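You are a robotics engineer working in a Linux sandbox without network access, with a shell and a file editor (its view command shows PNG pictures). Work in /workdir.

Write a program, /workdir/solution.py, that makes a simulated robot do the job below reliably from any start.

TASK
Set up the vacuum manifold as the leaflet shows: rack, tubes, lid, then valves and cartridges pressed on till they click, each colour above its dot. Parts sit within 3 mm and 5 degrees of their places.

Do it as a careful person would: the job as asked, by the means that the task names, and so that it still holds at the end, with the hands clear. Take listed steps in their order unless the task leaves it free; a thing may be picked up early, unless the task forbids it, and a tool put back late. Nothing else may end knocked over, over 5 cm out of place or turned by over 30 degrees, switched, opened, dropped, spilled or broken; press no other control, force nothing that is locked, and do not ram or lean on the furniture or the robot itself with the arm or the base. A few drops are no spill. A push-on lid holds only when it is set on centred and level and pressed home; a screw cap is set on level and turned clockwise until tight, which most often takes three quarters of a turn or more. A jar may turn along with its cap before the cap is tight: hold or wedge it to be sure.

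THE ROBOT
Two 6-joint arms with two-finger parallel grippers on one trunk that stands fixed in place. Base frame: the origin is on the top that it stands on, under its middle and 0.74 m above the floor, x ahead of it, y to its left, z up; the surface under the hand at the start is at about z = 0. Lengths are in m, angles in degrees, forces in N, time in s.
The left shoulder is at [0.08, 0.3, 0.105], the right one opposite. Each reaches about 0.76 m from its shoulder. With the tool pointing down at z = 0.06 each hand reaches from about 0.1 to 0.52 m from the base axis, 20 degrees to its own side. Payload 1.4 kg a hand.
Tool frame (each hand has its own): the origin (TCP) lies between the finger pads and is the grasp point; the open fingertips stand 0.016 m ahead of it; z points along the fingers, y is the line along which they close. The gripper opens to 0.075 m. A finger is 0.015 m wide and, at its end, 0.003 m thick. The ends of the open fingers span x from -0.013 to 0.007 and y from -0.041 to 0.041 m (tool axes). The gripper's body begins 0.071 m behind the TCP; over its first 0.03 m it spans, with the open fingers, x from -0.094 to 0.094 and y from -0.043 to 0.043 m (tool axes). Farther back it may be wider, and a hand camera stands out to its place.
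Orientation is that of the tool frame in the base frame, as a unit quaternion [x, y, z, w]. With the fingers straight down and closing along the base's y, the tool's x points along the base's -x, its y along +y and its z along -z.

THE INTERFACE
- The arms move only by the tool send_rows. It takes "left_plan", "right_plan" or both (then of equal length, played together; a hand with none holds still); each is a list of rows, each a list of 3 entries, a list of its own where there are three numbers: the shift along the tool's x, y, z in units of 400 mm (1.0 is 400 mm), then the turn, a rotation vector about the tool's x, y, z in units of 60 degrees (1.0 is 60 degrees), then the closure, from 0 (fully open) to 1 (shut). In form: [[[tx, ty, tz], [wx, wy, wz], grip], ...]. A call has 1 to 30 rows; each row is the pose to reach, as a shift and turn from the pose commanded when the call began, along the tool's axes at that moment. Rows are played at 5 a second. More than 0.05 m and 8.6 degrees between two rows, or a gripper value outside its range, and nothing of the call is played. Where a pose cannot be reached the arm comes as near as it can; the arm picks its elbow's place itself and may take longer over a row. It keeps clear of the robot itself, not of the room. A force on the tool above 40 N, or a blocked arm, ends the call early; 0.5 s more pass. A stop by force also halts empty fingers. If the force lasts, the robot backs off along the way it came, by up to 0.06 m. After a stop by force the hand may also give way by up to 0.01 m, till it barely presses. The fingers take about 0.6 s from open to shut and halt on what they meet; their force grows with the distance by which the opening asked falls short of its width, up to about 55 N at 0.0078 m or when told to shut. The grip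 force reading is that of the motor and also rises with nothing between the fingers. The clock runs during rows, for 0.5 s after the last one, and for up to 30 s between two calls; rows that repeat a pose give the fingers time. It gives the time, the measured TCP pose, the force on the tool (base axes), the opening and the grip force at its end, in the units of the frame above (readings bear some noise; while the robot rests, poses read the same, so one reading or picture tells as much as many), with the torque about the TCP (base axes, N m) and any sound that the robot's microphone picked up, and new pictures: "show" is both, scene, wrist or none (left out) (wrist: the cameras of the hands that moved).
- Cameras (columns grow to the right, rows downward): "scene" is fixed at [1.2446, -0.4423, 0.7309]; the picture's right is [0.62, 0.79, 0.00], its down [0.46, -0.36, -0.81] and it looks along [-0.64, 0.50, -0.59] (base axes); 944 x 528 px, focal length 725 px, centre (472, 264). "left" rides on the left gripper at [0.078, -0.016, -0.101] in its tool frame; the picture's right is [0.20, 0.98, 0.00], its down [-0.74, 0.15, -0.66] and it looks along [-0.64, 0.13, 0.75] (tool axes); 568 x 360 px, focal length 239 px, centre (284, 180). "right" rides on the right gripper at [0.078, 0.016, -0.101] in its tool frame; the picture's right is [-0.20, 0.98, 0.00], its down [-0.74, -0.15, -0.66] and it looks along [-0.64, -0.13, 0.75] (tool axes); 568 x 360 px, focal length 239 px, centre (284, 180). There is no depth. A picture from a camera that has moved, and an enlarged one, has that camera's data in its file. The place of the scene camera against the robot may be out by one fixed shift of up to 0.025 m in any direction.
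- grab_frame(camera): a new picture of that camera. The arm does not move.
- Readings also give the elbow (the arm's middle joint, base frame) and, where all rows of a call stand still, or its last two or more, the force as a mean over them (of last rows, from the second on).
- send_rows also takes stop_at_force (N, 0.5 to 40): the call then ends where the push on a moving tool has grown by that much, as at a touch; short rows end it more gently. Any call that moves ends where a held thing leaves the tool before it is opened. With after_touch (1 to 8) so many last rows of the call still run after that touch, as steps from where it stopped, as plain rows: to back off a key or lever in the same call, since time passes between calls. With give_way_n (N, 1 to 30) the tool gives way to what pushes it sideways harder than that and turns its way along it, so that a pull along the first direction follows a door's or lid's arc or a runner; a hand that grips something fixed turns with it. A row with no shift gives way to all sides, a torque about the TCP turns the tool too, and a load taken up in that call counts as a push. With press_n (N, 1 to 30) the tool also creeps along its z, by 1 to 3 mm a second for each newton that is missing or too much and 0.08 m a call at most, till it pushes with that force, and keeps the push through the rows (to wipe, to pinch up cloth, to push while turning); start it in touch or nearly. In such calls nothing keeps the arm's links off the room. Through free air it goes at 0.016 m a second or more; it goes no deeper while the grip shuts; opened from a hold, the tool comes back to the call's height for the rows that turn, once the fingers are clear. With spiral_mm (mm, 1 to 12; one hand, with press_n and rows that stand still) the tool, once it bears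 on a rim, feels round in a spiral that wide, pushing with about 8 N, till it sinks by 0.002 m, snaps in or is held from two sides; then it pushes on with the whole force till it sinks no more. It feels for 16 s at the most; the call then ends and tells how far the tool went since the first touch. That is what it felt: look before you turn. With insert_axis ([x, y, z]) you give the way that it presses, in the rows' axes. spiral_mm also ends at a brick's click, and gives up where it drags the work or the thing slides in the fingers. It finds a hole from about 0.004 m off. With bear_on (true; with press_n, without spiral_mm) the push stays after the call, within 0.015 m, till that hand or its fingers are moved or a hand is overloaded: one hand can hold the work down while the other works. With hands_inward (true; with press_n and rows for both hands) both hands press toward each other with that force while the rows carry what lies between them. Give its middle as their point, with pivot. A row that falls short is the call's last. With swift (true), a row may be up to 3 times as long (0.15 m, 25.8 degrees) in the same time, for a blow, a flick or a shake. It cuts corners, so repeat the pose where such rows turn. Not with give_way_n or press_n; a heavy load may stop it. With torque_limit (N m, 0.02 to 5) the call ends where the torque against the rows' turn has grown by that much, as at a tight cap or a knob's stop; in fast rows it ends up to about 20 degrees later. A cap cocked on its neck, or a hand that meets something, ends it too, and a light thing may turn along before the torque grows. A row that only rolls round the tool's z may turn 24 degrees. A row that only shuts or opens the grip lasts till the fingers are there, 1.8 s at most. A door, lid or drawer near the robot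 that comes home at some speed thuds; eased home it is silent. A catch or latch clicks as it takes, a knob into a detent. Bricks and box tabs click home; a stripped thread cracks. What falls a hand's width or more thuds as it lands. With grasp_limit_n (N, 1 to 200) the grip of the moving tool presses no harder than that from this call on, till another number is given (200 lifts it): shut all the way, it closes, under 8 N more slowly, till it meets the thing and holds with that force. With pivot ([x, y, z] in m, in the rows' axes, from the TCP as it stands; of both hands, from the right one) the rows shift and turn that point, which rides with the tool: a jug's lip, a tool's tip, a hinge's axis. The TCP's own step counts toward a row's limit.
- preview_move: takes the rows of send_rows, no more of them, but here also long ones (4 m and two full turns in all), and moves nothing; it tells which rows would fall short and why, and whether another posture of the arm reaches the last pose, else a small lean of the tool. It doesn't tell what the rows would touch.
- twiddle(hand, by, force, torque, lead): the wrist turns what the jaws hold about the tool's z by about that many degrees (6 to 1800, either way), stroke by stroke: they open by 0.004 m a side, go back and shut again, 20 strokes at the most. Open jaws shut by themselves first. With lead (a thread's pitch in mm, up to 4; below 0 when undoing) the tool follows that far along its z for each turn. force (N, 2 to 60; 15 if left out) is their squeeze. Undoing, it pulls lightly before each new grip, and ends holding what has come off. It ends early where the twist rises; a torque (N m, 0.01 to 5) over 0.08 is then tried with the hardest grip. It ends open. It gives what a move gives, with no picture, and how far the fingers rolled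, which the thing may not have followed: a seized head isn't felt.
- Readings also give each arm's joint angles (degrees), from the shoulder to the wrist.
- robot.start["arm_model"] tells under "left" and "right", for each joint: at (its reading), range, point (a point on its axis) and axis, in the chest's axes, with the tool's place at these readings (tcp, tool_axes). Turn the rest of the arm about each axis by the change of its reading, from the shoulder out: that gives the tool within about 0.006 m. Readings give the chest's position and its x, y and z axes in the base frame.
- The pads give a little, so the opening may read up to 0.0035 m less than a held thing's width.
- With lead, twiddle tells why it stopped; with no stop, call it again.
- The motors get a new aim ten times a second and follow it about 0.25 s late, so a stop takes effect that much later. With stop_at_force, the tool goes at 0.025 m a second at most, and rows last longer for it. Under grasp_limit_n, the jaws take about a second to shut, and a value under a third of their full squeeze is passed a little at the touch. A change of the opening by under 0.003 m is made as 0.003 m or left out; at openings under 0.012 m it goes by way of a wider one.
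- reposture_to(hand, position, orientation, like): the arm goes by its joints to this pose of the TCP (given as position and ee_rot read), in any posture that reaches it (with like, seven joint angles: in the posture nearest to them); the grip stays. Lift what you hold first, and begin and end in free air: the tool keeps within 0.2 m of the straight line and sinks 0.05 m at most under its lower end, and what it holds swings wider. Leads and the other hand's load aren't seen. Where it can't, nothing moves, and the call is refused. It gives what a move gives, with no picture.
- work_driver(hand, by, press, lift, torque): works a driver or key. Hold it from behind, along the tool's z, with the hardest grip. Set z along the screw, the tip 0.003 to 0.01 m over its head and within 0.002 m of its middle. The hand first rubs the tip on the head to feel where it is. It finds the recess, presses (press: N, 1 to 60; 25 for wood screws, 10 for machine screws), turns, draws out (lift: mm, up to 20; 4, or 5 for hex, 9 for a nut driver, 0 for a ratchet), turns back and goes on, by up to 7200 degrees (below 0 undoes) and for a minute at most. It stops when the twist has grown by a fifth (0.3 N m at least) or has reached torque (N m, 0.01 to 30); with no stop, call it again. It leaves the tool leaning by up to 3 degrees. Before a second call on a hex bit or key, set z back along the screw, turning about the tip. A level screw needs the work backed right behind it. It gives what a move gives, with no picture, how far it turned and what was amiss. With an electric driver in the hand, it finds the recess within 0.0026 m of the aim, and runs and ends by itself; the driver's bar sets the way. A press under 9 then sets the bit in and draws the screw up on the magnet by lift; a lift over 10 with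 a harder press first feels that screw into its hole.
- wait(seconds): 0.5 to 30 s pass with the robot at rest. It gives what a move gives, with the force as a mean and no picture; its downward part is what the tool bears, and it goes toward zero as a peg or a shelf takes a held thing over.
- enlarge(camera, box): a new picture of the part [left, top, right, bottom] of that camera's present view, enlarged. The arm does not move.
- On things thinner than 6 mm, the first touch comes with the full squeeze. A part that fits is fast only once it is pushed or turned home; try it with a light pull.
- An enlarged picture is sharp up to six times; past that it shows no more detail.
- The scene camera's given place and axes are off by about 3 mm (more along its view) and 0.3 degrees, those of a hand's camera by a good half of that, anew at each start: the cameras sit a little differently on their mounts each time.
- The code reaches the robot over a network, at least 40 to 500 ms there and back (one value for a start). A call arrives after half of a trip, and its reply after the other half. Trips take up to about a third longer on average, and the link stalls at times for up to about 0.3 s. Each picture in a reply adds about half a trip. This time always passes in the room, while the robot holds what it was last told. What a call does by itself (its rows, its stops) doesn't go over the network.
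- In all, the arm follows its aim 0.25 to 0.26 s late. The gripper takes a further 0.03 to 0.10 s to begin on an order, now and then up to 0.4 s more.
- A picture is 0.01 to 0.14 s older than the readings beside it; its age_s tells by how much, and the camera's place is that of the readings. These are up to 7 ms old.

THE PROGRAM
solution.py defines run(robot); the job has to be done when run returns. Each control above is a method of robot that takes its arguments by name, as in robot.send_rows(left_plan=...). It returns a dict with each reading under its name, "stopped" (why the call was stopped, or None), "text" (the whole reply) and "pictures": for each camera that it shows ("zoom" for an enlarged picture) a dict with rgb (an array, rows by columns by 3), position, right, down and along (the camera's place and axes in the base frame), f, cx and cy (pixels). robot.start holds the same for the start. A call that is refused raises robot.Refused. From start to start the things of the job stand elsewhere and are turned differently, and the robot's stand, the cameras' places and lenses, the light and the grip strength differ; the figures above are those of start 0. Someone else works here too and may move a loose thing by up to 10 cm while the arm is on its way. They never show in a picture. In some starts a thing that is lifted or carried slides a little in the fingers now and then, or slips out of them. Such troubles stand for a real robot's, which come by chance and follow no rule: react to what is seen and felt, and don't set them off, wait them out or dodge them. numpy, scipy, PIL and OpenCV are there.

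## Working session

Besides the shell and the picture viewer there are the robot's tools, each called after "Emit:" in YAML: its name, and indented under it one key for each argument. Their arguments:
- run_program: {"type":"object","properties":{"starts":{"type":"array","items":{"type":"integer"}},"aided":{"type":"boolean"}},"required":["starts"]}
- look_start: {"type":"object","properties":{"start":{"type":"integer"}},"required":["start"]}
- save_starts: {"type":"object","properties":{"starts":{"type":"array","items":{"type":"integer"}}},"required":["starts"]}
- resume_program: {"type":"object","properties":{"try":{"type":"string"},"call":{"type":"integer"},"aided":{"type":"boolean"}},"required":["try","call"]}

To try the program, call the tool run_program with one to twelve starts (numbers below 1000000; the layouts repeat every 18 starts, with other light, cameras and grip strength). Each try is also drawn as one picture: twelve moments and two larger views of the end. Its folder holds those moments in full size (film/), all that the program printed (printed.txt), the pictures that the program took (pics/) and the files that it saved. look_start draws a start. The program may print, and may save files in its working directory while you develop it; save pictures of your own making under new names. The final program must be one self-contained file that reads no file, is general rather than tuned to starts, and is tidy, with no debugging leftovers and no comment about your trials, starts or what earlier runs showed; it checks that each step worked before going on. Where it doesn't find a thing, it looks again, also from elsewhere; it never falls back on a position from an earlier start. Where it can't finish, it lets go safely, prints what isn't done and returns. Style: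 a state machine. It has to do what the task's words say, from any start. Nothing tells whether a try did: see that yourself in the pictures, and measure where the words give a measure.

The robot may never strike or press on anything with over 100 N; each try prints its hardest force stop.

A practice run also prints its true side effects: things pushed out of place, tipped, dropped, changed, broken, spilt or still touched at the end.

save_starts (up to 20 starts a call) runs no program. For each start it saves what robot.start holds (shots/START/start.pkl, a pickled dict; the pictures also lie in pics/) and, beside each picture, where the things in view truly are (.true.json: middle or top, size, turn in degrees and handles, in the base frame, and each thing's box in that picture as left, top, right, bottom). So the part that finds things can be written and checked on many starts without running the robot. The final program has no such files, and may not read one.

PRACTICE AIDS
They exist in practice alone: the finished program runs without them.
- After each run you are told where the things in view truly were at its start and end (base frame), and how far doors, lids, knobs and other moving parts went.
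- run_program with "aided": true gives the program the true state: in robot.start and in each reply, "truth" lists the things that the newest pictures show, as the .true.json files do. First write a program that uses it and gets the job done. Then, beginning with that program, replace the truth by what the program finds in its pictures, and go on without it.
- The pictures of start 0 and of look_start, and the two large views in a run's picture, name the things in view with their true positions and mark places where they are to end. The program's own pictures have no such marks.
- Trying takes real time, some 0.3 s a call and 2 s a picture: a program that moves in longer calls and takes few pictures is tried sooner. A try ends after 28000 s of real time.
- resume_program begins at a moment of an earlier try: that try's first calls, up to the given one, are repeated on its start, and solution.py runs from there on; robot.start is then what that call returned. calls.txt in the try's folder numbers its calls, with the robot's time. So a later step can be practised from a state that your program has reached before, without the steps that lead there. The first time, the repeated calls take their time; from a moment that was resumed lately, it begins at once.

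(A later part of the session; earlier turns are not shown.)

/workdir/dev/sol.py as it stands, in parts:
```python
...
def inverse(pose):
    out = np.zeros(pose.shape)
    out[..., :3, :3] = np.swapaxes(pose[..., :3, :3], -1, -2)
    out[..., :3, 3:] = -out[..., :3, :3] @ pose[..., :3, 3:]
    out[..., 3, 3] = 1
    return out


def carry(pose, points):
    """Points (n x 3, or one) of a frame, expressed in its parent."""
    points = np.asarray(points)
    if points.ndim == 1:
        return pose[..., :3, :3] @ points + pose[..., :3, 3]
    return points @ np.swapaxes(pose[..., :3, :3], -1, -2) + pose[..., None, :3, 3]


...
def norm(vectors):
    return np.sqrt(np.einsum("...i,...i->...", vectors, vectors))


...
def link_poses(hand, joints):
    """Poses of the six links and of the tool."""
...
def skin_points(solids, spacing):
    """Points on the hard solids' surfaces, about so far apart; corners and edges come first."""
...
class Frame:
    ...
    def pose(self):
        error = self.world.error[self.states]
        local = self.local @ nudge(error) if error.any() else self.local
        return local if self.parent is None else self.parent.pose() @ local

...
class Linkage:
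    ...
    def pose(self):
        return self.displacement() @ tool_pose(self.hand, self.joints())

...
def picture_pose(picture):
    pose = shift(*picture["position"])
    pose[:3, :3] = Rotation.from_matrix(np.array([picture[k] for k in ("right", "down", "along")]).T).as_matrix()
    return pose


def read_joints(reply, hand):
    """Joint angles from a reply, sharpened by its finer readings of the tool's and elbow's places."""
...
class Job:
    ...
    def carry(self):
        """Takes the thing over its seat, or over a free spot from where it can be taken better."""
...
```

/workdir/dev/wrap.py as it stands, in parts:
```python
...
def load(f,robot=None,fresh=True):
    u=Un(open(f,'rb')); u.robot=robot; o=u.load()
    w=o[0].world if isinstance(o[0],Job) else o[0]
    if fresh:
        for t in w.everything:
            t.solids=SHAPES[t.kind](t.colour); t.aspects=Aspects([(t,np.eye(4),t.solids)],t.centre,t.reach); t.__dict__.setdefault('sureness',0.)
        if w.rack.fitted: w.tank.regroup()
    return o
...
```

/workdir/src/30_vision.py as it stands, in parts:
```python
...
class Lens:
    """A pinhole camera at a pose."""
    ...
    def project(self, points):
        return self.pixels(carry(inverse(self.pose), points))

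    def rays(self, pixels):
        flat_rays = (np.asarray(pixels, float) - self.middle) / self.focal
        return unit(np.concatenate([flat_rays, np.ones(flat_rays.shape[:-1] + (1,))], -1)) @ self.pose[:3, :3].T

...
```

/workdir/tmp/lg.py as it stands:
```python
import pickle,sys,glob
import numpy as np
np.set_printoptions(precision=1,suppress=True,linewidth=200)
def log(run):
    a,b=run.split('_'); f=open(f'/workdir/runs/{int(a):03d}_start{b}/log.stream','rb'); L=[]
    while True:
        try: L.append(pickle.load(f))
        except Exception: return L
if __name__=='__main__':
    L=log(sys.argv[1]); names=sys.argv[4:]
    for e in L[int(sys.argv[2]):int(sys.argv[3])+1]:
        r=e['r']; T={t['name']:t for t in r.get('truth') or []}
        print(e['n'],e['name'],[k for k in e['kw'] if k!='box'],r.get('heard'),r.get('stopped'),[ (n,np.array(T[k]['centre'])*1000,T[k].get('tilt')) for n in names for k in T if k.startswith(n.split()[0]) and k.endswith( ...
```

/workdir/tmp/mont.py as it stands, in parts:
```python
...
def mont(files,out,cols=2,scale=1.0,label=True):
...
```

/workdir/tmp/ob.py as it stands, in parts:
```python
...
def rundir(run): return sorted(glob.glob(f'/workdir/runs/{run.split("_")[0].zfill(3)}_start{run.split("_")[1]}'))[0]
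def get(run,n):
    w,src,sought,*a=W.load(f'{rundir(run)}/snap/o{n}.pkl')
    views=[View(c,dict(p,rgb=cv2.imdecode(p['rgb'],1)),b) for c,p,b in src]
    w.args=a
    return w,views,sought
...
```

```bash
cd /workdir && awk -F'[][ ]' '$2>=308&&$2<=322' runs/015_start3/trace.txt | cut -c1-330 | grep -v settle;  python3 tmp/lg.py 15_3 310 318 "green valve" "manifold lid" | cut -c1-220; awk -F'[][ ]' '$2>=280&&$2<=330' runs/015_start2/trace.txt | cut -c1-330 | grep -v settle
```

```text
[310 615s] PRESS  off [ 0.3 -0.  15.1 -0.5  0.   0. ] 
[312 619s] send_rows TEXT ['heard: snap'] stopped in row 8 (left hand): the force on the tool passed its limit at 40 N (the readings are from after the stop); the commanded pose is now the measured one
[312 619s] !! Setback: the left arm stopped in row 8 (left hand): the force on the tool passed its limit at 40 N (the readings are from after the stop); the commanded pose is now the measured one
[312 619s] RECOVER   
[312 619s] RELEASE  off [-0.9 -2.1 -3.3 -0.2 -0.1 -0. ] 
[316 624s] VERIFY   
[319 624s]   look 3.6s left hand [-0.2  1.2  0.7] 
[319 624s] CHOOSE   (real 1083 cpu 100)
[319 624s] REACH yellow valve  
310 send_rows ['left_plan'] None None [('green valve', array([636.,  49., 173.]), 1), ('manifold lid', array([614.,  50., 125.]), 0)]
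311 send_rows ['left_plan'] None None [('green valve', array([636.,  50., 166.]), 3), ('manifold lid', array([615.,  50., 125.]), 0)]
312 send_rows ['left_plan', 'swift'] snap stopped in row 8 (left hand): the force on the tool passed its limit at 40 N (the readings are from after the stop); the commanded pose is now the measured one [('green valve', a
313 reposture_to ['hand', 'position', 'orientation'] None None [('green valve', array([635.,  50., 158.]), 2), ('manifold lid', array([613.,  51., 125.]), 0)]
314 send_rows ['left_plan'] None None [('green valve', array([635.,  50., 158.]), 2), ('manifold lid', array([613.,  51., 125.]), 0)]
315 send_rows ['left_plan'] None None [('green valve', array([635.,  50., 158.]), 2), ('manifold lid', array([613.,  51., 125.]), 0)]
316 send_rows ['left_plan'] None None [('green valve', array([635.,  50., 158.]), 2), ('manifold lid', array([613.,  51., 125.]), 0)]
317 grab_frame ['camera'] None None [('green valve', array([635.,  50., 158.]), 2), ('manifold lid', array([613.,  51., 125.]), 0)]
318 enlarge ['camera'] None None [('green valve', array([635.,  50., 158.]), 2), ('manifold lid', array([613.,  51., 125.]), 0)]
[280 595s] VERIFY   
[283 595s]   look 3.1s right hand [-0.3 -0.5 -1.1] 
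[283 595s] CHOOSE   (real 933 cpu 91)
[283 595s] REACH blue valve  
[286 612s] send_rows TEXT ['the left forearm leant on something, up to 6 N'] None
[288 612s]   look 1.3s left hand [ 1.6  0.1 -0.4] 
[288 612s] GRASP  blue valve@bench [342.7 262.7  14.5] l0.2 y-16.6 left slant -40 at [ 5.5  0.  29.7] open 34 cost 4.0 q [ 23.  16. 127.  48.  38. -74.] 
[289 616s] send_rows TEXT ['the left forearm leant on something, up to 5 N'] None
[290 617s] send_rows TEXT ['the left forearm leant on something, up to 6 N'] None
[291 620s] send_rows TEXT ['the left forearm leant on something, up to 34 N', 'hardest press of base, trunk or arm so far: 34 N'] None
[292 621s] send_rows TEXT ['the left forearm leant on something, up to 32 N', 'hardest press of base, trunk or arm so far: 34 N'] None
[293 623s] send_rows TEXT ['the left forearm leant on something, up to 31 N', 'hardest press of base, trunk or arm so far: 34 N'] stopped in row 4 (left hand): the arm was blocked (forearm on something outside); the commanded pose is now the measured one
[293 623s] !! Setback: the left arm stopped in row 4 (left hand): the arm was blocked (forearm on something outside); the commanded pose is now the measured one
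[293 623s] RECOVER   
[294 624s] reposture_to TEXT ['hardest press of base, trunk or arm so far: 34 N'] None
[295 624s] send_rows TEXT ['the left forearm leant on something, up to 11 N', 'hardest press of base, trunk or arm so far: 34 N'] None
[295 624s] SURVEY   
[295 624s] CHOOSE   (real 964 cpu 95)
[295 624s] REACH blue valve  
[296 629s] send_rows TEXT ['the left forearm leant on something, up to 12 N', 'hardest press of base, trunk or arm so far: 34 N'] None
[298 629s]   look 1.4s left hand [ 0.8 -0.3 -0.2] 
[298 629s] GRASP  blue valve@bench [342.7 262.7  14.4] l0.3 y-1.6 left slant -40 at [ 5.5  0.  29.7] open 34 cost 4.3 q [ 23.  16. 127.  48.  38. -74.] 
[299 633s] send_rows TEXT ['the left forearm leant on something, up to 9 N', 'hardest press of base, trunk or arm so far: 34 N'] None
[300 634s] send_rows TEXT ['the left forearm leant on something, up to 9 N', 'hardest press of base, trunk or arm so far: 34 N'] None
[301 637s] send_rows TEXT ['the left forearm leant on something, up to 39 N', 'hardest press of base, trunk or arm so far: 38 N'] None
[302 638s] send_rows TEXT ['the left forearm leant on something, up to 34 N', 'hardest press of base, trunk or arm so far: 38 N'] stopped in row 4 (left hand): the arm was blocked (forearm on something outside); the commanded pose is now the measured one
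[302 638s] !! Setback: the left arm stopped in row 4 (left hand): the arm was blocked (forearm on something outside); the commanded pose is now the measured one
[302 638s] RECOVER   
[303 639s] reposture_to TEXT ['the left forearm leant on something, up to 5 N', 'hardest press of base, trunk or arm so far: 38 N'] None
[304 640s] send_rows TEXT ['the left forearm leant on something, up to 16 N', 'hardest press of base, trunk or arm so far: 38 N'] None
[304 640s] SURVEY   
[304 640s] CHOOSE   (real 985 cpu 100)
[304 640s] REACH blue valve  
[305 648s] send_rows TEXT ['the left forearm leant on something, up to 15 N', 'hardest press of base, trunk or arm so far: 38 N'] None
[306 652s] send_rows TEXT ['the left forearm leant on something, up to 15 N', 'hardest press of base, trunk or arm so far: 38 N'] None
[307 658s] send_rows TEXT ['the left forearm leant on something, up to 14 N', 'hardest press of base, trunk or arm so far: 38 N'] None
[308 663s] send_rows TEXT ['hardest press of base, trunk or arm so far: 38 N'] None
[310 663s]   look 1.1s left hand [-1.   1.5  0.1] 
[310 663s] GRASP  blue valve@bench [343.  262.3  14.5] l0.2 y-14.5 left slant -40 at [ 5.5  0.  33.7] open 34 cost 4.2 q [-39.  13. 130.  46. -39.  78.] 
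[311 666s] send_rows TEXT ['hardest press of base, trunk or arm so far: 38 N'] None
[312 669s] send_rows TEXT ['hardest press of base, trunk or arm so far: 38 N'] None
[313 670s] send_rows TEXT ['hardest press of base, trunk or arm so far: 38 N'] None
[314 671s] send_rows TEXT ['hardest press of base, trunk or arm so far: 38 N'] None
[314 671s] !! Setback: the fingers missed the blue valve
[314 671s] RECOVER   
[315 672s] send_rows TEXT ['hardest press of base, trunk or arm so far: 38 N'] None
[316 673s] send_rows TEXT ['hardest press of base, trunk or arm so far: 38 N'] None
[317 676s] send_rows TEXT ['hardest press of base, trunk or arm so far: 38 N'] None
[317 676s] SURVEY   
[317 676s] CHOOSE   (real 1020 cpu 105)
[317 676s] SEARCH   
[318 678s] send_rows TEXT ['hardest press of base, trunk or arm so far: 38 N'] None
[319 683s] send_rows TEXT ['hardest press of base, trunk or arm so far: 38 N'] None
[320 687s] send_rows TEXT ['hardest press of base, trunk or arm so far: 38 N'] None
[321 694s] send_rows TEXT ['hardest press of base, trunk or arm so far: 38 N'] None
[322 701s] send_rows TEXT ['hardest press of base, trunk or arm so far: 38 N'] None
[327 701s]   look 3.4s left hand [ 0.  0. -0.]  blue valve@bench [353.6 268.4   7.5] l81.9 y-31.0;
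[327 701s] CHOOSE   (real 1050 cpu 109)
[327 701s] REACH blue valve  
[328 712s] send_rows TEXT ['hardest press of base, trunk or arm so far: 38 N'] None
[329 719s] send_rows TEXT ['hardest press of base, trunk or arm so far: 38 N'] None
```

```bash
cd /workdir && cat tmp/ob.py; cd tmp; python3 ob.py -m 15_2:298
```

```text
import sys; sys.path.insert(0,'/workdir/dev')
from util import *
import wrap as W
def rundir(run): return sorted(glob.glob(f'/workdir/runs/{run.split("_")[0].zfill(3)}_start{run.split("_")[1]}'))[0]
def get(run,n):
    w,src,sought,*a=W.load(f'{rundir(run)}/snap/o{n}.pkl')
    views=[View(c,dict(p,rgb=cv2.imdecode(p['rgb'],1)),b) for c,p,b in src]
    w.args=a
    return w,views,sought
def model(w,v,width=420):
    k=v.size[0]/width; c,r=np.arange(width)*k,np.arange(int(v.size[1]/k))*k
    h=Hits(w.shapes(v.camera),v.pose[:3,3],v.rays(np.stack(grid(c,r),-1)))
    return np.ascontiguousarray(np.clip(h.colours(),0,255).reshape(len(c),len(r),3).transpose(1,0,2)[...,::-1].astype(np.uint8))
def verbose():
    oc=Finder.candidates
    def cand(self,th,*a):
        c=oc(self,th,*a); print(' cand',th.name,*['%.2f %s %.0f;'%(m,(carry(P,th.centre)*1000).round(),lean_of(P)/DEG) for m,_,P in c[:4]]); return c
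    Finder.candidates=cand
if __name__=='__main__':
    ims=[]; flags=[a for a in sys.argv[1:] if a[0]=='-']
    if '-v' in flags: verbose()
    for a in sys.argv[1:]:
        if a[0]=='-': continue
        run,ns=a.split(':')
        for n in ns.split(','):
            w,views,sought=get(run,n); before={t:(t.known,t.middle(),t.local) for t in w.everything}; t0=time.time()
            if '-p' in flags: w.aim(views)
            else: print('found',[t.name for t in observe(w,views,sought,*w.args)],'sure',{t.name:round(t.sureness) for t in w.everything if t.sureness})
            print(run,n,'%.1fs'%(time.time()-t0),[('LOST '+t.name) if not t.known else W.show(t)+(' %s'%W.tw(t.local@inverse(l)) if w.in_hand(t) else '') for t,(k,m,l) in before.items() if (k or t.known) and (k!=t.known or norm(t.middle()-m)>.003 or w.in_hand(t) or t in sought)])
            if '-q' in flags: continue
            for v in views:
                ims.append(draw(w,v,600/v.size[0]))
                if '-m' in flags: ims.append(model(w,v,600))
    if ims: mont(ims,'/workdir/tmp/m.png',2 if '-m' in flags else 3)
found ['blue valve'] sure {'tank': 237, 'lid': 190, 'red valve': 65, 'yellow valve': 178, 'green valve': 186, 'blue valve': 159}
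15_2 298 1.4s ['blue valve@bench [342.7 262.7  14.4] l0.3 y-1.6']
```

View /workdir/start0/pics/000_scene.png

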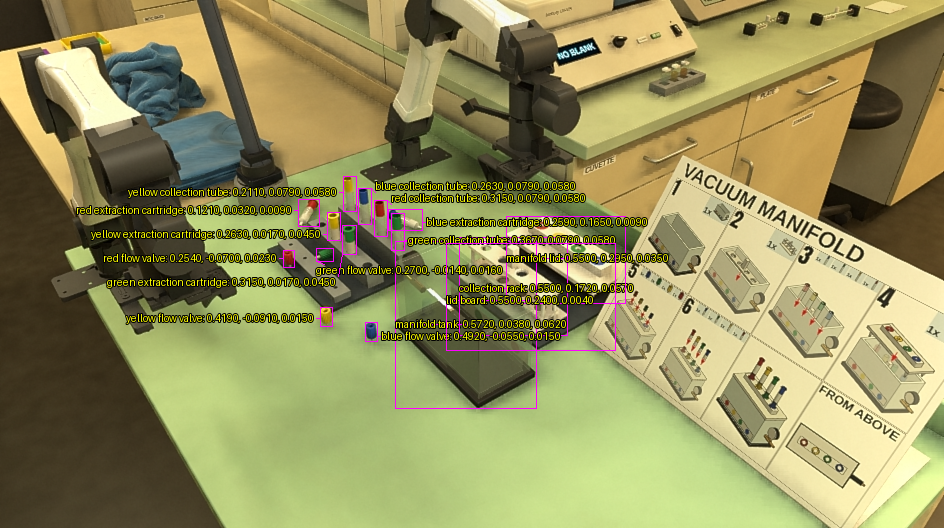

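View /workdir/tmp/m.png

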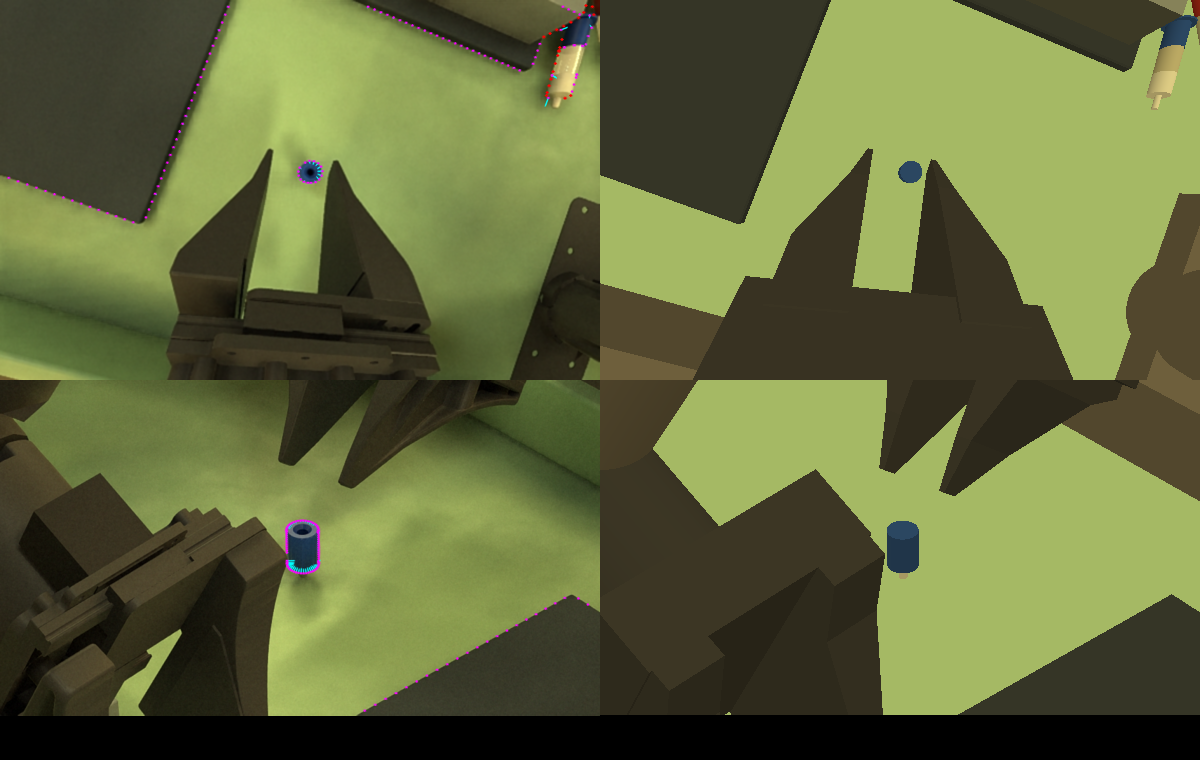

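```bash
cd /workdir/tmp && cat > wall.py <<'E'
from ob import *
from lg import log
P={k:skin_points(LINK_SHAPES[k],0.02) for k in (1,2,3)}
HP=skin_points(HAND_SHAPES['left'],0.015)
def pts(q):
    L=link_poses('left',q); return {**{k:carry(L[k],P[k]) for k in P},'h':carry(L[-1],HP)}
def ext(q):
    return ' '.join('%s:%s'%(k,(p[p[:,1].argmax()]*1000).round()) for k,p in pts(q).items())
if __name__=='__main__':
  for e in log('15_2')[284:312]:
    if 'left_joint angles' in e['r']:
        q=read_joints(e['r'],'left'); print(e['n'],(q/DEG).round(1),ext(q),[l[-8:] for l in e['r']['text'].split('\n') if 'leant' in l])
  print()
  rows=[]
  for d in glob.glob('/workdir/runs/01[0-5]_start*'):
    a=d.split('/')[-1].replace('_start','_')
    try: L=log(a)
    except Exception: continue
    for e in L:
        if 'left_joint angles' in e['r'] and e['name']=='send_rows':
            q=read_joints(e['r'],'left'); y=max(p[:,1].max() for p in pts(q).values())
            rows.append((y,a,e['n'],q,[l for l in e['r']['text'].split('\n') if 'leant' in l]))
  rows.sort(key=lambda r:-r[0]); seen=[]
  for y,a,n,q,l in rows:
    if all(np.abs(q-s).max()>0.1 for s in seen) and len(seen)<14: seen.append(q); print(a,n,(q/DEG).round(),ext(q),l)
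  print([(a,n,l) for y,a,n,q,l in rows if l and a!='015_2'])
E
python3 wall.py
```

```text
284 [-17.2  16.8  78.7  13.8  16.1  69.2] 1:[ 88. 335. 106.] 2:[159. 309. 361.] 3:[400. 234. 398.] h:[537. 256. 284.] []
285 [  5.   13.6 102.6  38.9  28.9  -7.4] 1:[179. 361. 355.] 2:[419. 374. 309.] 3:[503. 375. 289.] h:[408. 374. 253.] []
286 [ 22.    9.7 121.   58.1  38.9 -69.9] 1:[140. 386. 361.] 2:[345. 461. 243.] 3:[397. 475. 168.] h:[315. 450. 184.] ['p to 6 N']
289 [ 22.1   9.7 121.1  58.2  38.9 -70.5] 1:[140. 386. 361.] 2:[345. 461. 242.] 3:[396. 475. 168.] h:[314. 450. 184.] ['p to 5 N']
290 [ 22.2   9.6 121.2  58.3  38.9 -70.5] 1:[139. 386. 362.] 2:[344. 461. 243.] 3:[395. 475. 168.] h:[314. 450. 184.] ['p to 6 N']
291 [ 22.2   9.  125.6  48.   39.1 -70.4] 1:[137. 385. 362.] 2:[333. 457. 246.] 3:[393. 475. 164.] h:[310. 449. 170.] [' to 34 N']
292 [ 22.2   9.7 123.9  51.6  39.2 -68.9] 1:[140. 387. 361.] 2:[338. 459. 229.] 3:[395. 475. 163.] h:[313. 450. 173.] [' to 32 N']
293 [ 21.9   9.  123.9  51.   38.6 -69.8] 1:[137. 385. 362.] 2:[338. 457. 234.] 3:[396. 473. 169.] h:[314. 448. 177.] [' to 31 N']
294 [ 21.9   8.9 123.9  51.   38.6 -69.7] 1:[136. 385. 363.] 2:[338. 457. 234.] 3:[396. 473. 170.] h:[314. 448. 178.] []
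295 [ 22.1   9.  124.   51.2  39.1 -69. ] 1:[137. 385. 362.] 2:[337. 458. 233.] 3:[395. 474. 168.] h:[313. 449. 176.] [' to 11 N']
296 [ 22.7   9.6 120.8  58.6  39.2 -70.5] 1:[138. 387. 361.] 2:[343. 464. 244.] 3:[395. 479. 170.] h:[313. 453. 185.] [' to 12 N']
299 [ 22.6   9.5 121.   58.3  39.2 -70.6] 1:[138. 387. 362.] 2:[343. 463. 244.] 3:[395. 478. 170.] h:[313. 452. 185.] ['p to 9 N']
300 [ 22.5   9.5 121.   58.2  39.  -70.5] 1:[138. 387. 362.] 2:[343. 463. 244.] 3:[395. 477. 170.] h:[313. 451. 185.] ['p to 9 N']
301 [ 22.7   9.  125.5  48.   39.2 -70.7] 1:[136. 386. 362.] 2:[332. 460. 247.] 3:[392. 478. 165.] h:[309. 451. 170.] [' to 39 N']
302 [ 22.5   8.3 125.1  48.5  39.1 -69.9] 1:[133. 385. 363.] 2:[332. 458. 232.] 3:[393. 476. 171.] h:[310. 450. 176.] [' to 34 N']
303 [ 22.4   8.1 125.1  48.4  39.  -69.9] 1:[133. 384. 364.] 2:[332. 458. 233.] 3:[393. 476. 172.] h:[311. 450. 177.] ['p to 5 N']
304 [ 22.7   8.1 125.9  46.6  39.2 -70.7] 1:[132. 384. 364.] 2:[330. 458. 229.] 3:[392. 477. 171.] h:[309. 450. 173.] [' to 16 N']
305 [ 22.7   8.1 126.   46.6  39.2 -70.7] 1:[132. 384. 364.] 2:[329. 458. 249.] 3:[392. 477. 170.] h:[309. 450. 173.] [' to 15 N']
306 [ 22.7   8.1 126.   46.6  39.3 -70.7] 1:[132. 384. 364.] 2:[329. 458. 249.] 3:[392. 477. 170.] h:[308. 451. 173.] [' to 15 N']
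307 [ -6.    6.1 121.8  60.    3.3   0.1] 1:[ 72. 349. 359.] 2:[110. 333. 372.] 3:[344. 308. 267.] h:[272. 322. 121.] [' to 14 N']
308 [-38.6   8.2 125.7  58.2 -37.9  81.9] 1:[ 80. 329. 108.] 2:[128. 294. 371.] 3:[287. 163. 230.] h:[319. 262. 209.] []
311 [-38.8   6.9 124.1  57.8 -38.2  82.5] 1:[100. 332. 359.] 2:[123. 298. 372.] 3:[287. 161. 241.] h:[322. 259. 218.] []

015_11 236 [ 37.  -1.  72.  62.  30. -45.] 1:[ 77. 375. 373.] 2:[246. 490. 515.] 3:[329. 541. 519.] h:[330. 528. 388.] []
015_11 215 [ 28.   9.  71.  56.  39. -59.] 1:[127. 393. 362.] 2:[328. 493. 472.] 3:[417. 531. 476.] h:[339. 502. 423.] []
015_2 99 [ 33. -14.  90.  39.  23.  51.] 1:[ 68. 352. 109.] 2:[218. 455. 483.] 3:[295. 496. 531.] h:[348. 519. 400.] []
015_2 76 [24. -8. 96. 25. 29. 65.] 1:[ 64. 356. 375.] 2:[285. 444. 434.] 3:[365. 469. 494.] h:[365. 513. 307.] []
015_8 261 [24. -0. 87. 20. 40. 59.] 1:[ 95. 370. 372.] 2:[313. 460. 442.] 3:[386. 483. 514.] h:[419. 513. 318.] []
015_3 146 [-60. -46. 151.  15.  -1.  -1.] 1:[ -4. 509. 280.] 2:[ -9. 477. 305.] 3:[122. 252. 307.] h:[139. 219. 253.] []
014_0 120 [-67. -44. 145.  23. -21. -16.] 1:[ 24. 508. 290.] 2:[ -5. 478. 320.] 3:[119. 236. 332.] h:[111. 207. 273.] []
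015_8 187 [ 36. -13.  86.  75.  36. -47.] 1:[ 66. 352. 108.] 2:[209. 459. 499.] 3:[292. 508. 469.] h:[271. 465. 342.] []
015_3 142 [-59. -46. 141.  24.   1.  -0.] 1:[ -6. 505. 284.] 2:[-13. 475. 306.] 3:[123. 253. 351.] h:[142. 221. 297.] []
014_0 124 [-66. -43. 154.  12. -20. -16.] 1:[ 24. 505. 294.] 2:[ 16. 471. 318.] 3:[121. 236. 289.] h:[114. 206. 229.] []
015_7 82 [-65. -42. 147.  29.  -3.  -1.] 1:[ 20. 501. 297.] 2:[ 12. 469. 320.] 3:[135. 230. 300.] h:[119. 211. 249.] []
014_1 152 [-59. -43. 150.  18.  -6.  -6.] 1:[ -0. 500. 292.] 2:[ -5. 467. 316.] 3:[138. 242. 287.] h:[137. 215. 248.] []
015_4 174 [ 28.  -7.  90.  56.  30. -65.] 1:[ 62. 358. 375.] 2:[268. 460. 459.] 3:[358. 498. 457.] h:[331. 466. 314.] []
015_7 84 [-65. -41. 135.  40.  -3.  -1.] 1:[ 21. 498. 301.] 2:[ -8. 469. 327.] 3:[135. 230. 350.] h:[120. 211. 300.] []
[]
```

```bash
cd /workdir/tmp && cat > wall2.py <<'E'
from wall import *
import collections
free=collections.defaultdict(lambda:(9,None))
for d in glob.glob('/workdir/runs/0*_start*'):
    a=d.split('/')[-1].replace('_start','_')
    try: L=log(a)
    except Exception: continue
    for e in L:
        if isinstance(e,dict) and 'left_joint angles' in e.get('r',{}) and e['name']=='send_rows' and 'leant' not in e['r']['text'] and not(a=='015_2' and 285<e['n']<308):
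            q=read_joints(e['r'],'left')
            for k,p in pts(q).items():
                for x,y,z in p[(p[:,1]>0.37)]:
                    b=(int(x>0.15),int(y*100))
                    if z<free[b][0]: free[b]=(round(z,3),k,a,e['n'],round(x,2))
for b in sorted(free): print(b,free[b])
for e in log('15_2')[286:306:5]:
  if 'left_joint angles' in e['r']:
    q=read_joints(e['r'],'left')
    for k,p in pts(q).items():
        print(e['n'],k,[(y,round(p[p[:,1]>y/100,2].min()*1000)) for y in range(40,48) if (p[:,1]>y/100).any()])
E
python3 wall2.py; python3 - <<'E'
import json
for i in (0,2,7,11):
    d=json.load(open(f'/workdir/shots/{i}/pics/000_scene.json')); print(i,d.get('position'))
E
```

```text
(0, 37) (np.float64(0.143), 1, '015_3', 146, np.float64(0.04))
(0, 38) (np.float64(0.151), 1, '009_14', 177, np.float64(0.02))
(0, 39) (np.float64(0.164), 1, '009_14', 179, np.float64(0.01))
(0, 40) (np.float64(0.176), 1, '009_14', 179, np.float64(-0.0))
(0, 41) (np.float64(0.188), 1, '014_0', 120, np.float64(0.03))
(0, 42) (np.float64(0.195), 1, '015_3', 146, np.float64(0.01))
(0, 43) (np.float64(0.208), 1, '015_3', 146, np.float64(0.01))
(0, 44) (np.float64(0.221), 1, '015_3', 146, np.float64(-0.0))
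(0, 45) (np.float64(0.234), 1, '015_3', 146, np.float64(-0.01))
(0, 46) (np.float64(0.236), 1, '009_14', 179, np.float64(-0.02))
(0, 47) (np.float64(0.239), 1, '009_14', 179, np.float64(-0.03))
(0, 48) (np.float64(0.249), 1, '015_3', 146, np.float64(-0.01))
(0, 49) (np.float64(0.251), 1, '009_14', 179, np.float64(-0.04))
(0, 50) (np.float64(0.262), 1, '015_3', 146, np.float64(0.0))
(1, 37) (np.float64(0.068), 'h', '015_8', 357, np.float64(0.41))
(1, 38) (np.float64(0.067), 'h', '015_8', 357, np.float64(0.42))
(1, 39) (np.float64(0.067), 'h', '015_8', 359, np.float64(0.43))
(1, 40) (np.float64(0.066), 'h', '015_8', 357, np.float64(0.44))
(1, 41) (np.float64(0.079), 'h', '014_15', 246, np.float64(0.33))
(1, 42) (np.float64(0.082), 'h', '014_15', 244, np.float64(0.34))
(1, 43) (np.float64(0.151), 'h', '009_17', 183, np.float64(0.37))
(1, 44) (np.float64(0.296), 'h', '015_4', 174, np.float64(0.35))
(1, 45) (np.float64(0.303), 'h', '015_4', 174, np.float64(0.36))
(1, 46) (np.float64(0.295), 'h', '015_4', 174, np.float64(0.35))
(1, 47) (np.float64(0.303), 'h', '015_4', 218, np.float64(0.23))
(1, 48) (np.float64(0.31), 'h', '015_4', 218, np.float64(0.23))
(1, 49) (np.float64(0.307), 'h', '015_2', 76, np.float64(0.36))
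(1, 50) (np.float64(0.298), 'h', '015_2', 76, np.float64(0.36))
(1, 51) (np.float64(0.303), 'h', '015_2', 76, np.float64(0.36))
(1, 52) (np.float64(0.372), 'h', '015_11', 236, np.float64(0.35))
(1, 53) (np.float64(0.476), 3, '015_11', 215, np.float64(0.42))
(1, 54) (np.float64(0.519), 3, '015_11', 236, np.float64(0.33))
286 1 []
286 2 [(40, 215), (41, 215), (42, 215), (43, 215), (44, 215), (45, 215), (46, 243)]
286 3 [(40, 127), (41, 127), (42, 127), (43, 127), (44, 127), (45, 133), (46, 149), (47, 149)]
286 h [(40, 93), (41, 143), (42, 153), (43, 163), (44, 174)]
291 1 []
291 2 [(40, 201), (41, 201), (42, 201), (43, 201), (44, 201), (45, 209)]
291 3 [(40, 122), (41, 122), (42, 122), (43, 122), (44, 122), (45, 128), (46, 128), (47, 144)]
291 h [(40, 80), (41, 127), (42, 138), (43, 149), (44, 160)]
296 1 []
296 2 [(40, 217), (41, 217), (42, 217), (43, 217), (44, 217), (45, 217), (46, 227)]
296 3 [(40, 128), (41, 128), (42, 128), (43, 128), (44, 128), (45, 134), (46, 134), (47, 150)]
296 h [(40, 93), (41, 134), (42, 154), (43, 165), (44, 175), (45, 185)]
301 1 []
301 2 [(40, 201), (41, 201), (42, 201), (43, 201), (44, 201), (45, 209)]
301 3 [(40, 123), (41, 123), (42, 123), (43, 123), (44, 123), (45, 129), (46, 129), (47, 145)]
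301 h [(40, 78), (41, 118), (42, 138), (43, 148), (44, 160), (45, 170)]
0 [1.2446, -0.4423, 0.7309]
2 [1.1178, -0.4696, 0.7905]
7 [0.9603, -0.3833, 0.9317]
11 [1.049, -0.4146, 0.8902]
```

```bash
cd /workdir/tmp && ls ../runs/015_start2/snap | head -20 | tr '\n' ' '; cat > wall3.py <<'E'
from ob import *
ims=[]
for run,n in (('15_2',None),('15_7',None)):
    ns=sorted(int(f.split('/o')[-1][:-4]) for f in glob.glob(rundir(run)+'/snap/o*.pkl'))
    w,views,_=get(run,ns[3]); w.aim(views)
    for v in views[:2]:
        src=[s for s in W.load(f'{rundir(run)}/snap/o{ns[3]}.pkl')[1] if s[0]==v.camera][0]
        im=np.ascontiguousarray(cv2.imdecode(src[1]['rgb'],1)[...,::-1])
        for (y,z),c in (((.42,0),(0,0,255)),((.42,.052),(255,0,255)),((.44,.12),(255,0,0))):
            P=np.array([(x,y,z) for x in np.arange(-.1,1.1,.02)]); P=P[carry(inverse(v.pose),P)[:,2]>.05]
            for p in v.project(P): cv2.circle(im,tuple(int(a) for a in p),2,c,-1)
        ims.append(cv2.resize(im,(800,int(800*im.shape[0]/im.shape[1]))))
mont(ims,'/workdir/tmp/m.png',2)
E
python3 wall3.py
```

```text
end.pkl o103.pkl o111.pkl o118.pkl o129.pkl o136.pkl o147.pkl o15.pkl o152.pkl o162.pkl o167.pkl o177.pkl o182.pkl o193.pkl o198.pkl o207.pkl o211.pkl o220.pkl o225.pkl o23.pkl 
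```

View /workdir/tmp/m.png

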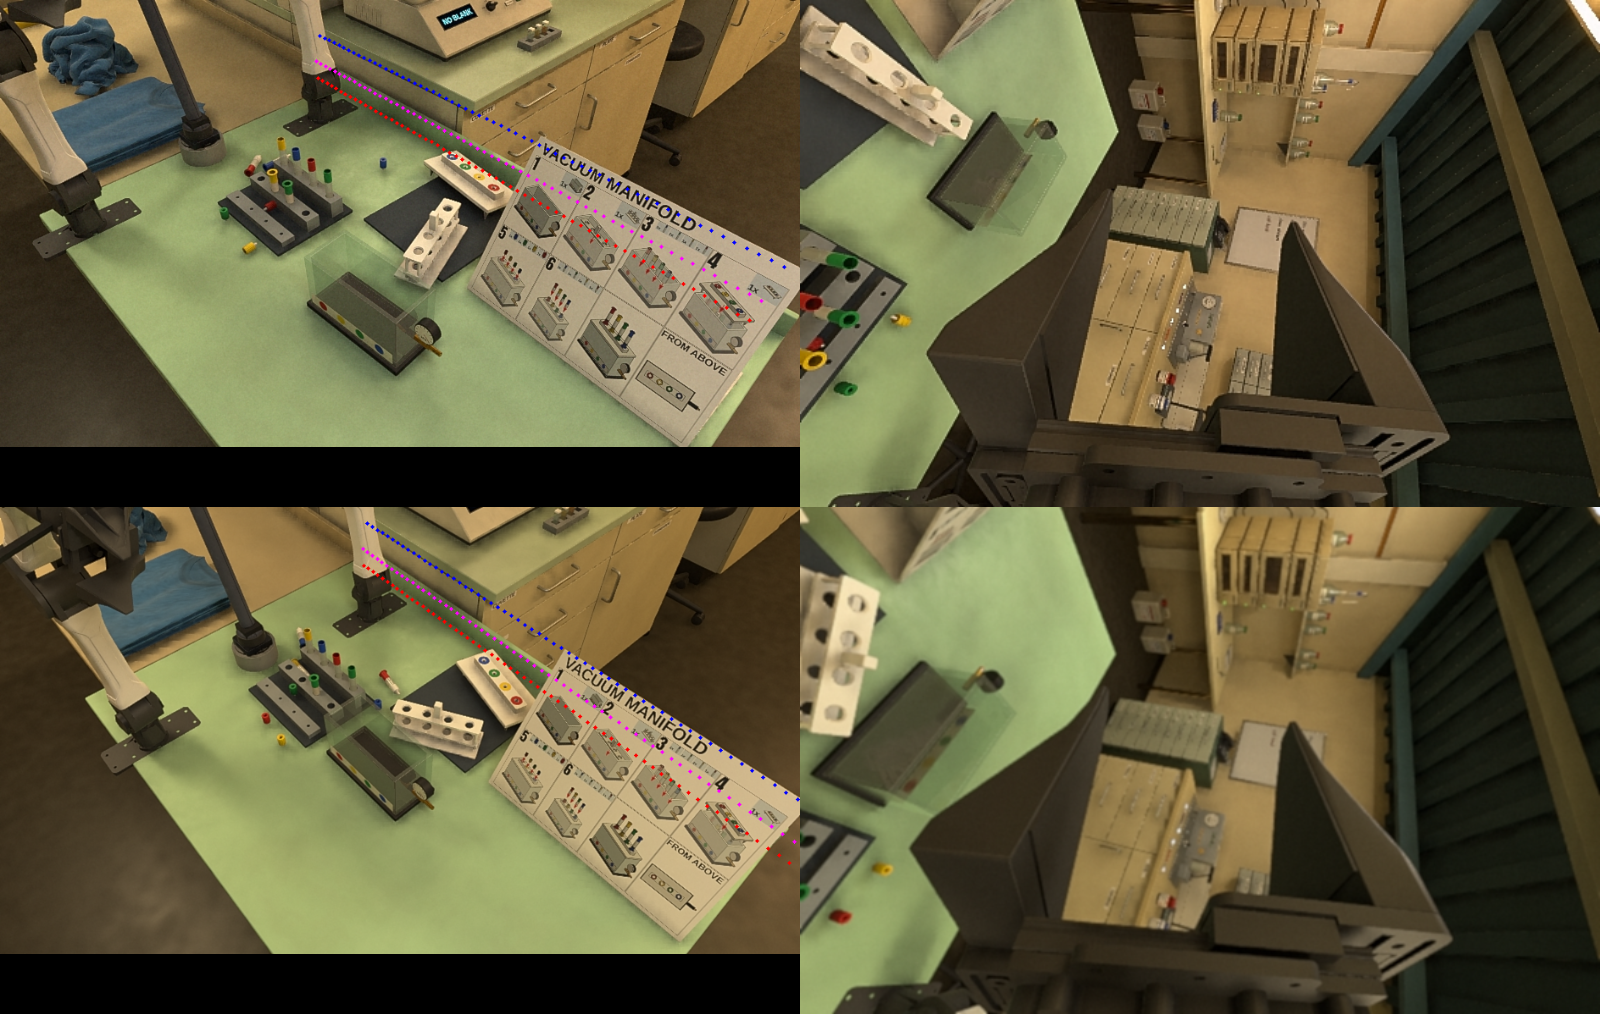

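```bash
cd /workdir/tmp && cat > wall4.py <<'E'
from ob import *
import pickle
ims=[]
for i in (0,2,7,11,5,9):
    s=pickle.load(open(f'/workdir/shots/{i}/start.pkl','rb')); p=s['pictures']['scene']; L=Lens(p); L.pose=picture_pose(p)
    im=cv2.resize(np.ascontiguousarray(np.asarray(p['rgb'])[...,::-1]),None,fx=2,fy=2,interpolation=cv2.INTER_CUBIC)
    c=(L.project(np.array([0.45,0.47,0.12]))*2).astype(int); x0,y0=c[0]-300,max(c[1]-250,0)
    for gx in range(0,im.shape[1],50):
        for gy in range(0,im.shape[0],50): cv2.circle(im,(gx,gy),1,(0,0,255),-1)
    x0=x0//50*50; y0=y0//50*50
    ims.append(im[y0:y0+400,x0:x0+550].copy()); print(i,x0,y0,p['position'])
mont(ims,'/workdir/tmp/m.png',3)
E
python3 wall4.py
```

```text
0 850 50 [ 1.2 -0.4  0.7]
2 850 0 [ 1.1 -0.5  0.8]
7 950 0 [ 1.  -0.4  0.9]
11 800 0 [ 1.  -0.4  0.9]
5 250 50 [-0.  -0.5  1.2]
9 800 0 [ 1.  -0.3  1. ]
```

View /workdir/tmp/m.png

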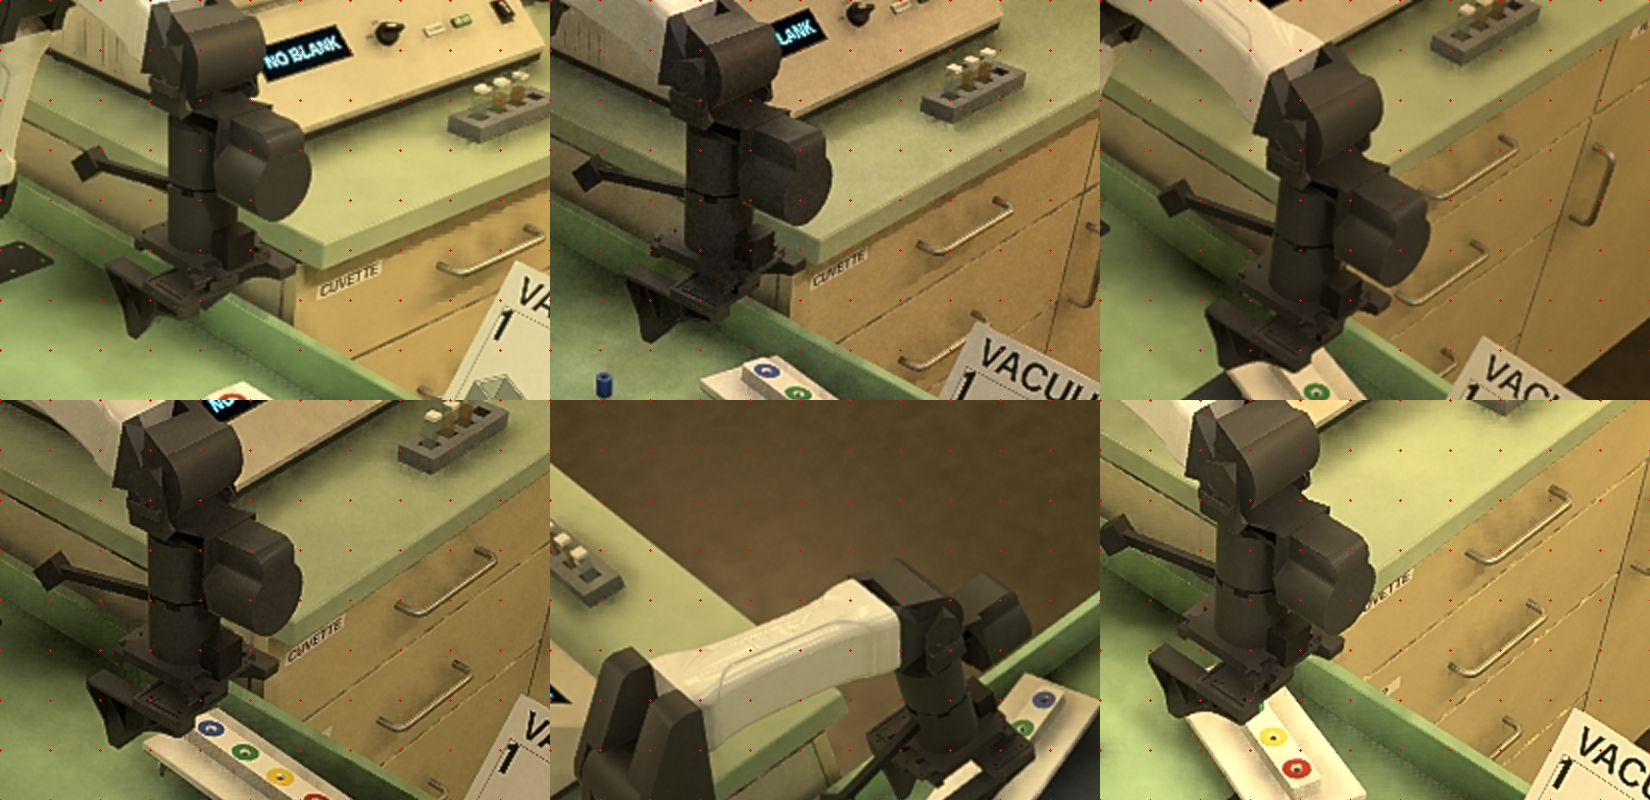

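```bash
cd /workdir/tmp && cat > wall5.py <<'E'
from ob import *
import pickle
def tri(obs):
    A=np.zeros((3,3)); b=np.zeros(3); R=[]
    for i,u,v in obs:
        p=pickle.load(open(f'/workdir/shots/{i}/start.pkl','rb'))['pictures']['scene']; L=Lens(p); L.pose=picture_pose(p)
        d=L.rays(np.array([[u/2,v/2]]))[0]; M=np.eye(3)-np.outer(d,d); A+=M; b+=M@L.pose[:3,3]; R.append((M,L.pose[:3,3]))
    x=np.linalg.solve(A,b); return x*1000,[norm(M@(x-o))*1000 for M,o in R]
print(tri([(0,850+326,50+243),(2,850+268,240),(11,800+281,240),(5,250+293,50+292)]))
p=pickle.load(open(f'/workdir/shots/0/start.pkl','rb'))['pictures']['scene']; L=Lens(p); L.pose=picture_pose(p)
for u,v in ((850+50,50+55),(850+310,50+135),(850+450,50+135)):
    d=L.rays(np.array([[u/2,v/2]]))[0]; o=L.pose[:3,3]; print((o+d*(0.165-o[2])/d[2])*1000)
E
python3 wall5.py; python3 ob.py -p 14_5:31; ls ../runs/014_start5/snap | grep '^o[0-9][0-9].pkl'
```

```text
(array([422.3, 448.6, 126.2]), [np.float64(18.76376071851962), np.float64(6.483272723277852), np.float64(22.502450619329604), np.float64(11.79796803205587)])
[-23.3 491.4 165. ]
[313.2 559.  165. ]
[398.1 667.2 165. ]
o15.pkl
o23.pkl
o29.pkl
o35.pkl
o43.pkl
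o49.pkl
o53.pkl
o63.pkl
o73.pkl
o86.pkl
o93.pklTraceback (most recent call last):
  File "/workdir/tmp/ob.py", line 26, in <module>
    w,views,sought=get(run,n); before={t:(t.known,t.middle(),t.local) for t in w.everything}; t0=time.time()
                   ~~~^^^^^^^
  File "/workdir/tmp/ob.py", line 6, in get
    w,src,sought,*a=W.load(f'{rundir(run)}/snap/o{n}.pkl')
                    ~~~~~~^^^^^^^^^^^^^^^^^^^^^^^^^^^^^^^^
  File "/workdir/dev/wrap.py", line 19, in load
    u=Un(open(f,'rb')); u.robot=robot; o=u.load()
         ~~~~^^^^^^^^
FileNotFoundError: [Errno 2] No such file or directory: '/workdir/runs/014_start5/snap/o31.pkl'
```

View /workdir/shots/5/pics/000_scene.png

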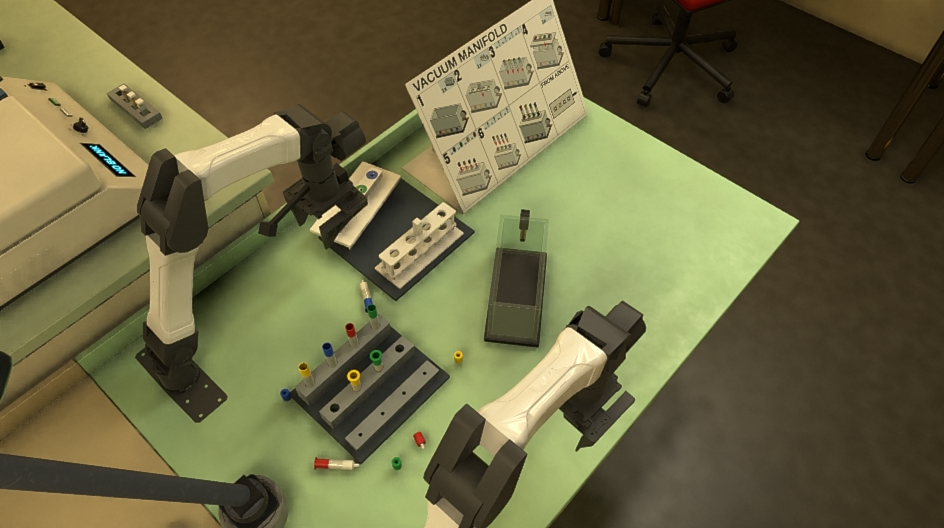

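```bash
cd /workdir/tmp && cat > wall3.py <<'E'
from ob import *
ims=[]
BOXES=[((-400,430),(445,1000),(0,130)),((-250,310),(535,950),(130,330))]
for run,k in (('15_2',12),('14_5',1),('14_5',14),('14_0',12)):
    ns=sorted(int(f.split('/o')[-1][:-4]) for f in glob.glob(rundir(run)+'/snap/o*.pkl'))
    for n in ns[::-1] if k>5 else ns[k:]:
        S=[s for s in W.load(f'{rundir(run)}/snap/o{n}.pkl',fresh=False)[1] if s[0]=='scene' and s[1]['f']<900]
        if S: break
    w,views,_=get(run,n); w.aim(views); v=[v for v in views if v.camera=='scene'][0]
    im=np.ascontiguousarray(cv2.imdecode(S[0][1]['rgb'],1)[...,::-1])
    for B,c in zip(BOXES,((0,0,255),(255,0,0))):
        for a,b,_ in Box(*B,'dark').lines:
            P=np.linspace(a,b,40); P=P[carry(inverse(v.pose),P)[:,2]>.05]
            for p in v.project(P): cv2.circle(im,tuple(int(a) for a in p),1,c,-1)
    ims.append(im)
mont(ims,'/workdir/tmp/m.png',2)
E
python3 wall3.py
```

```text
(no output)
```

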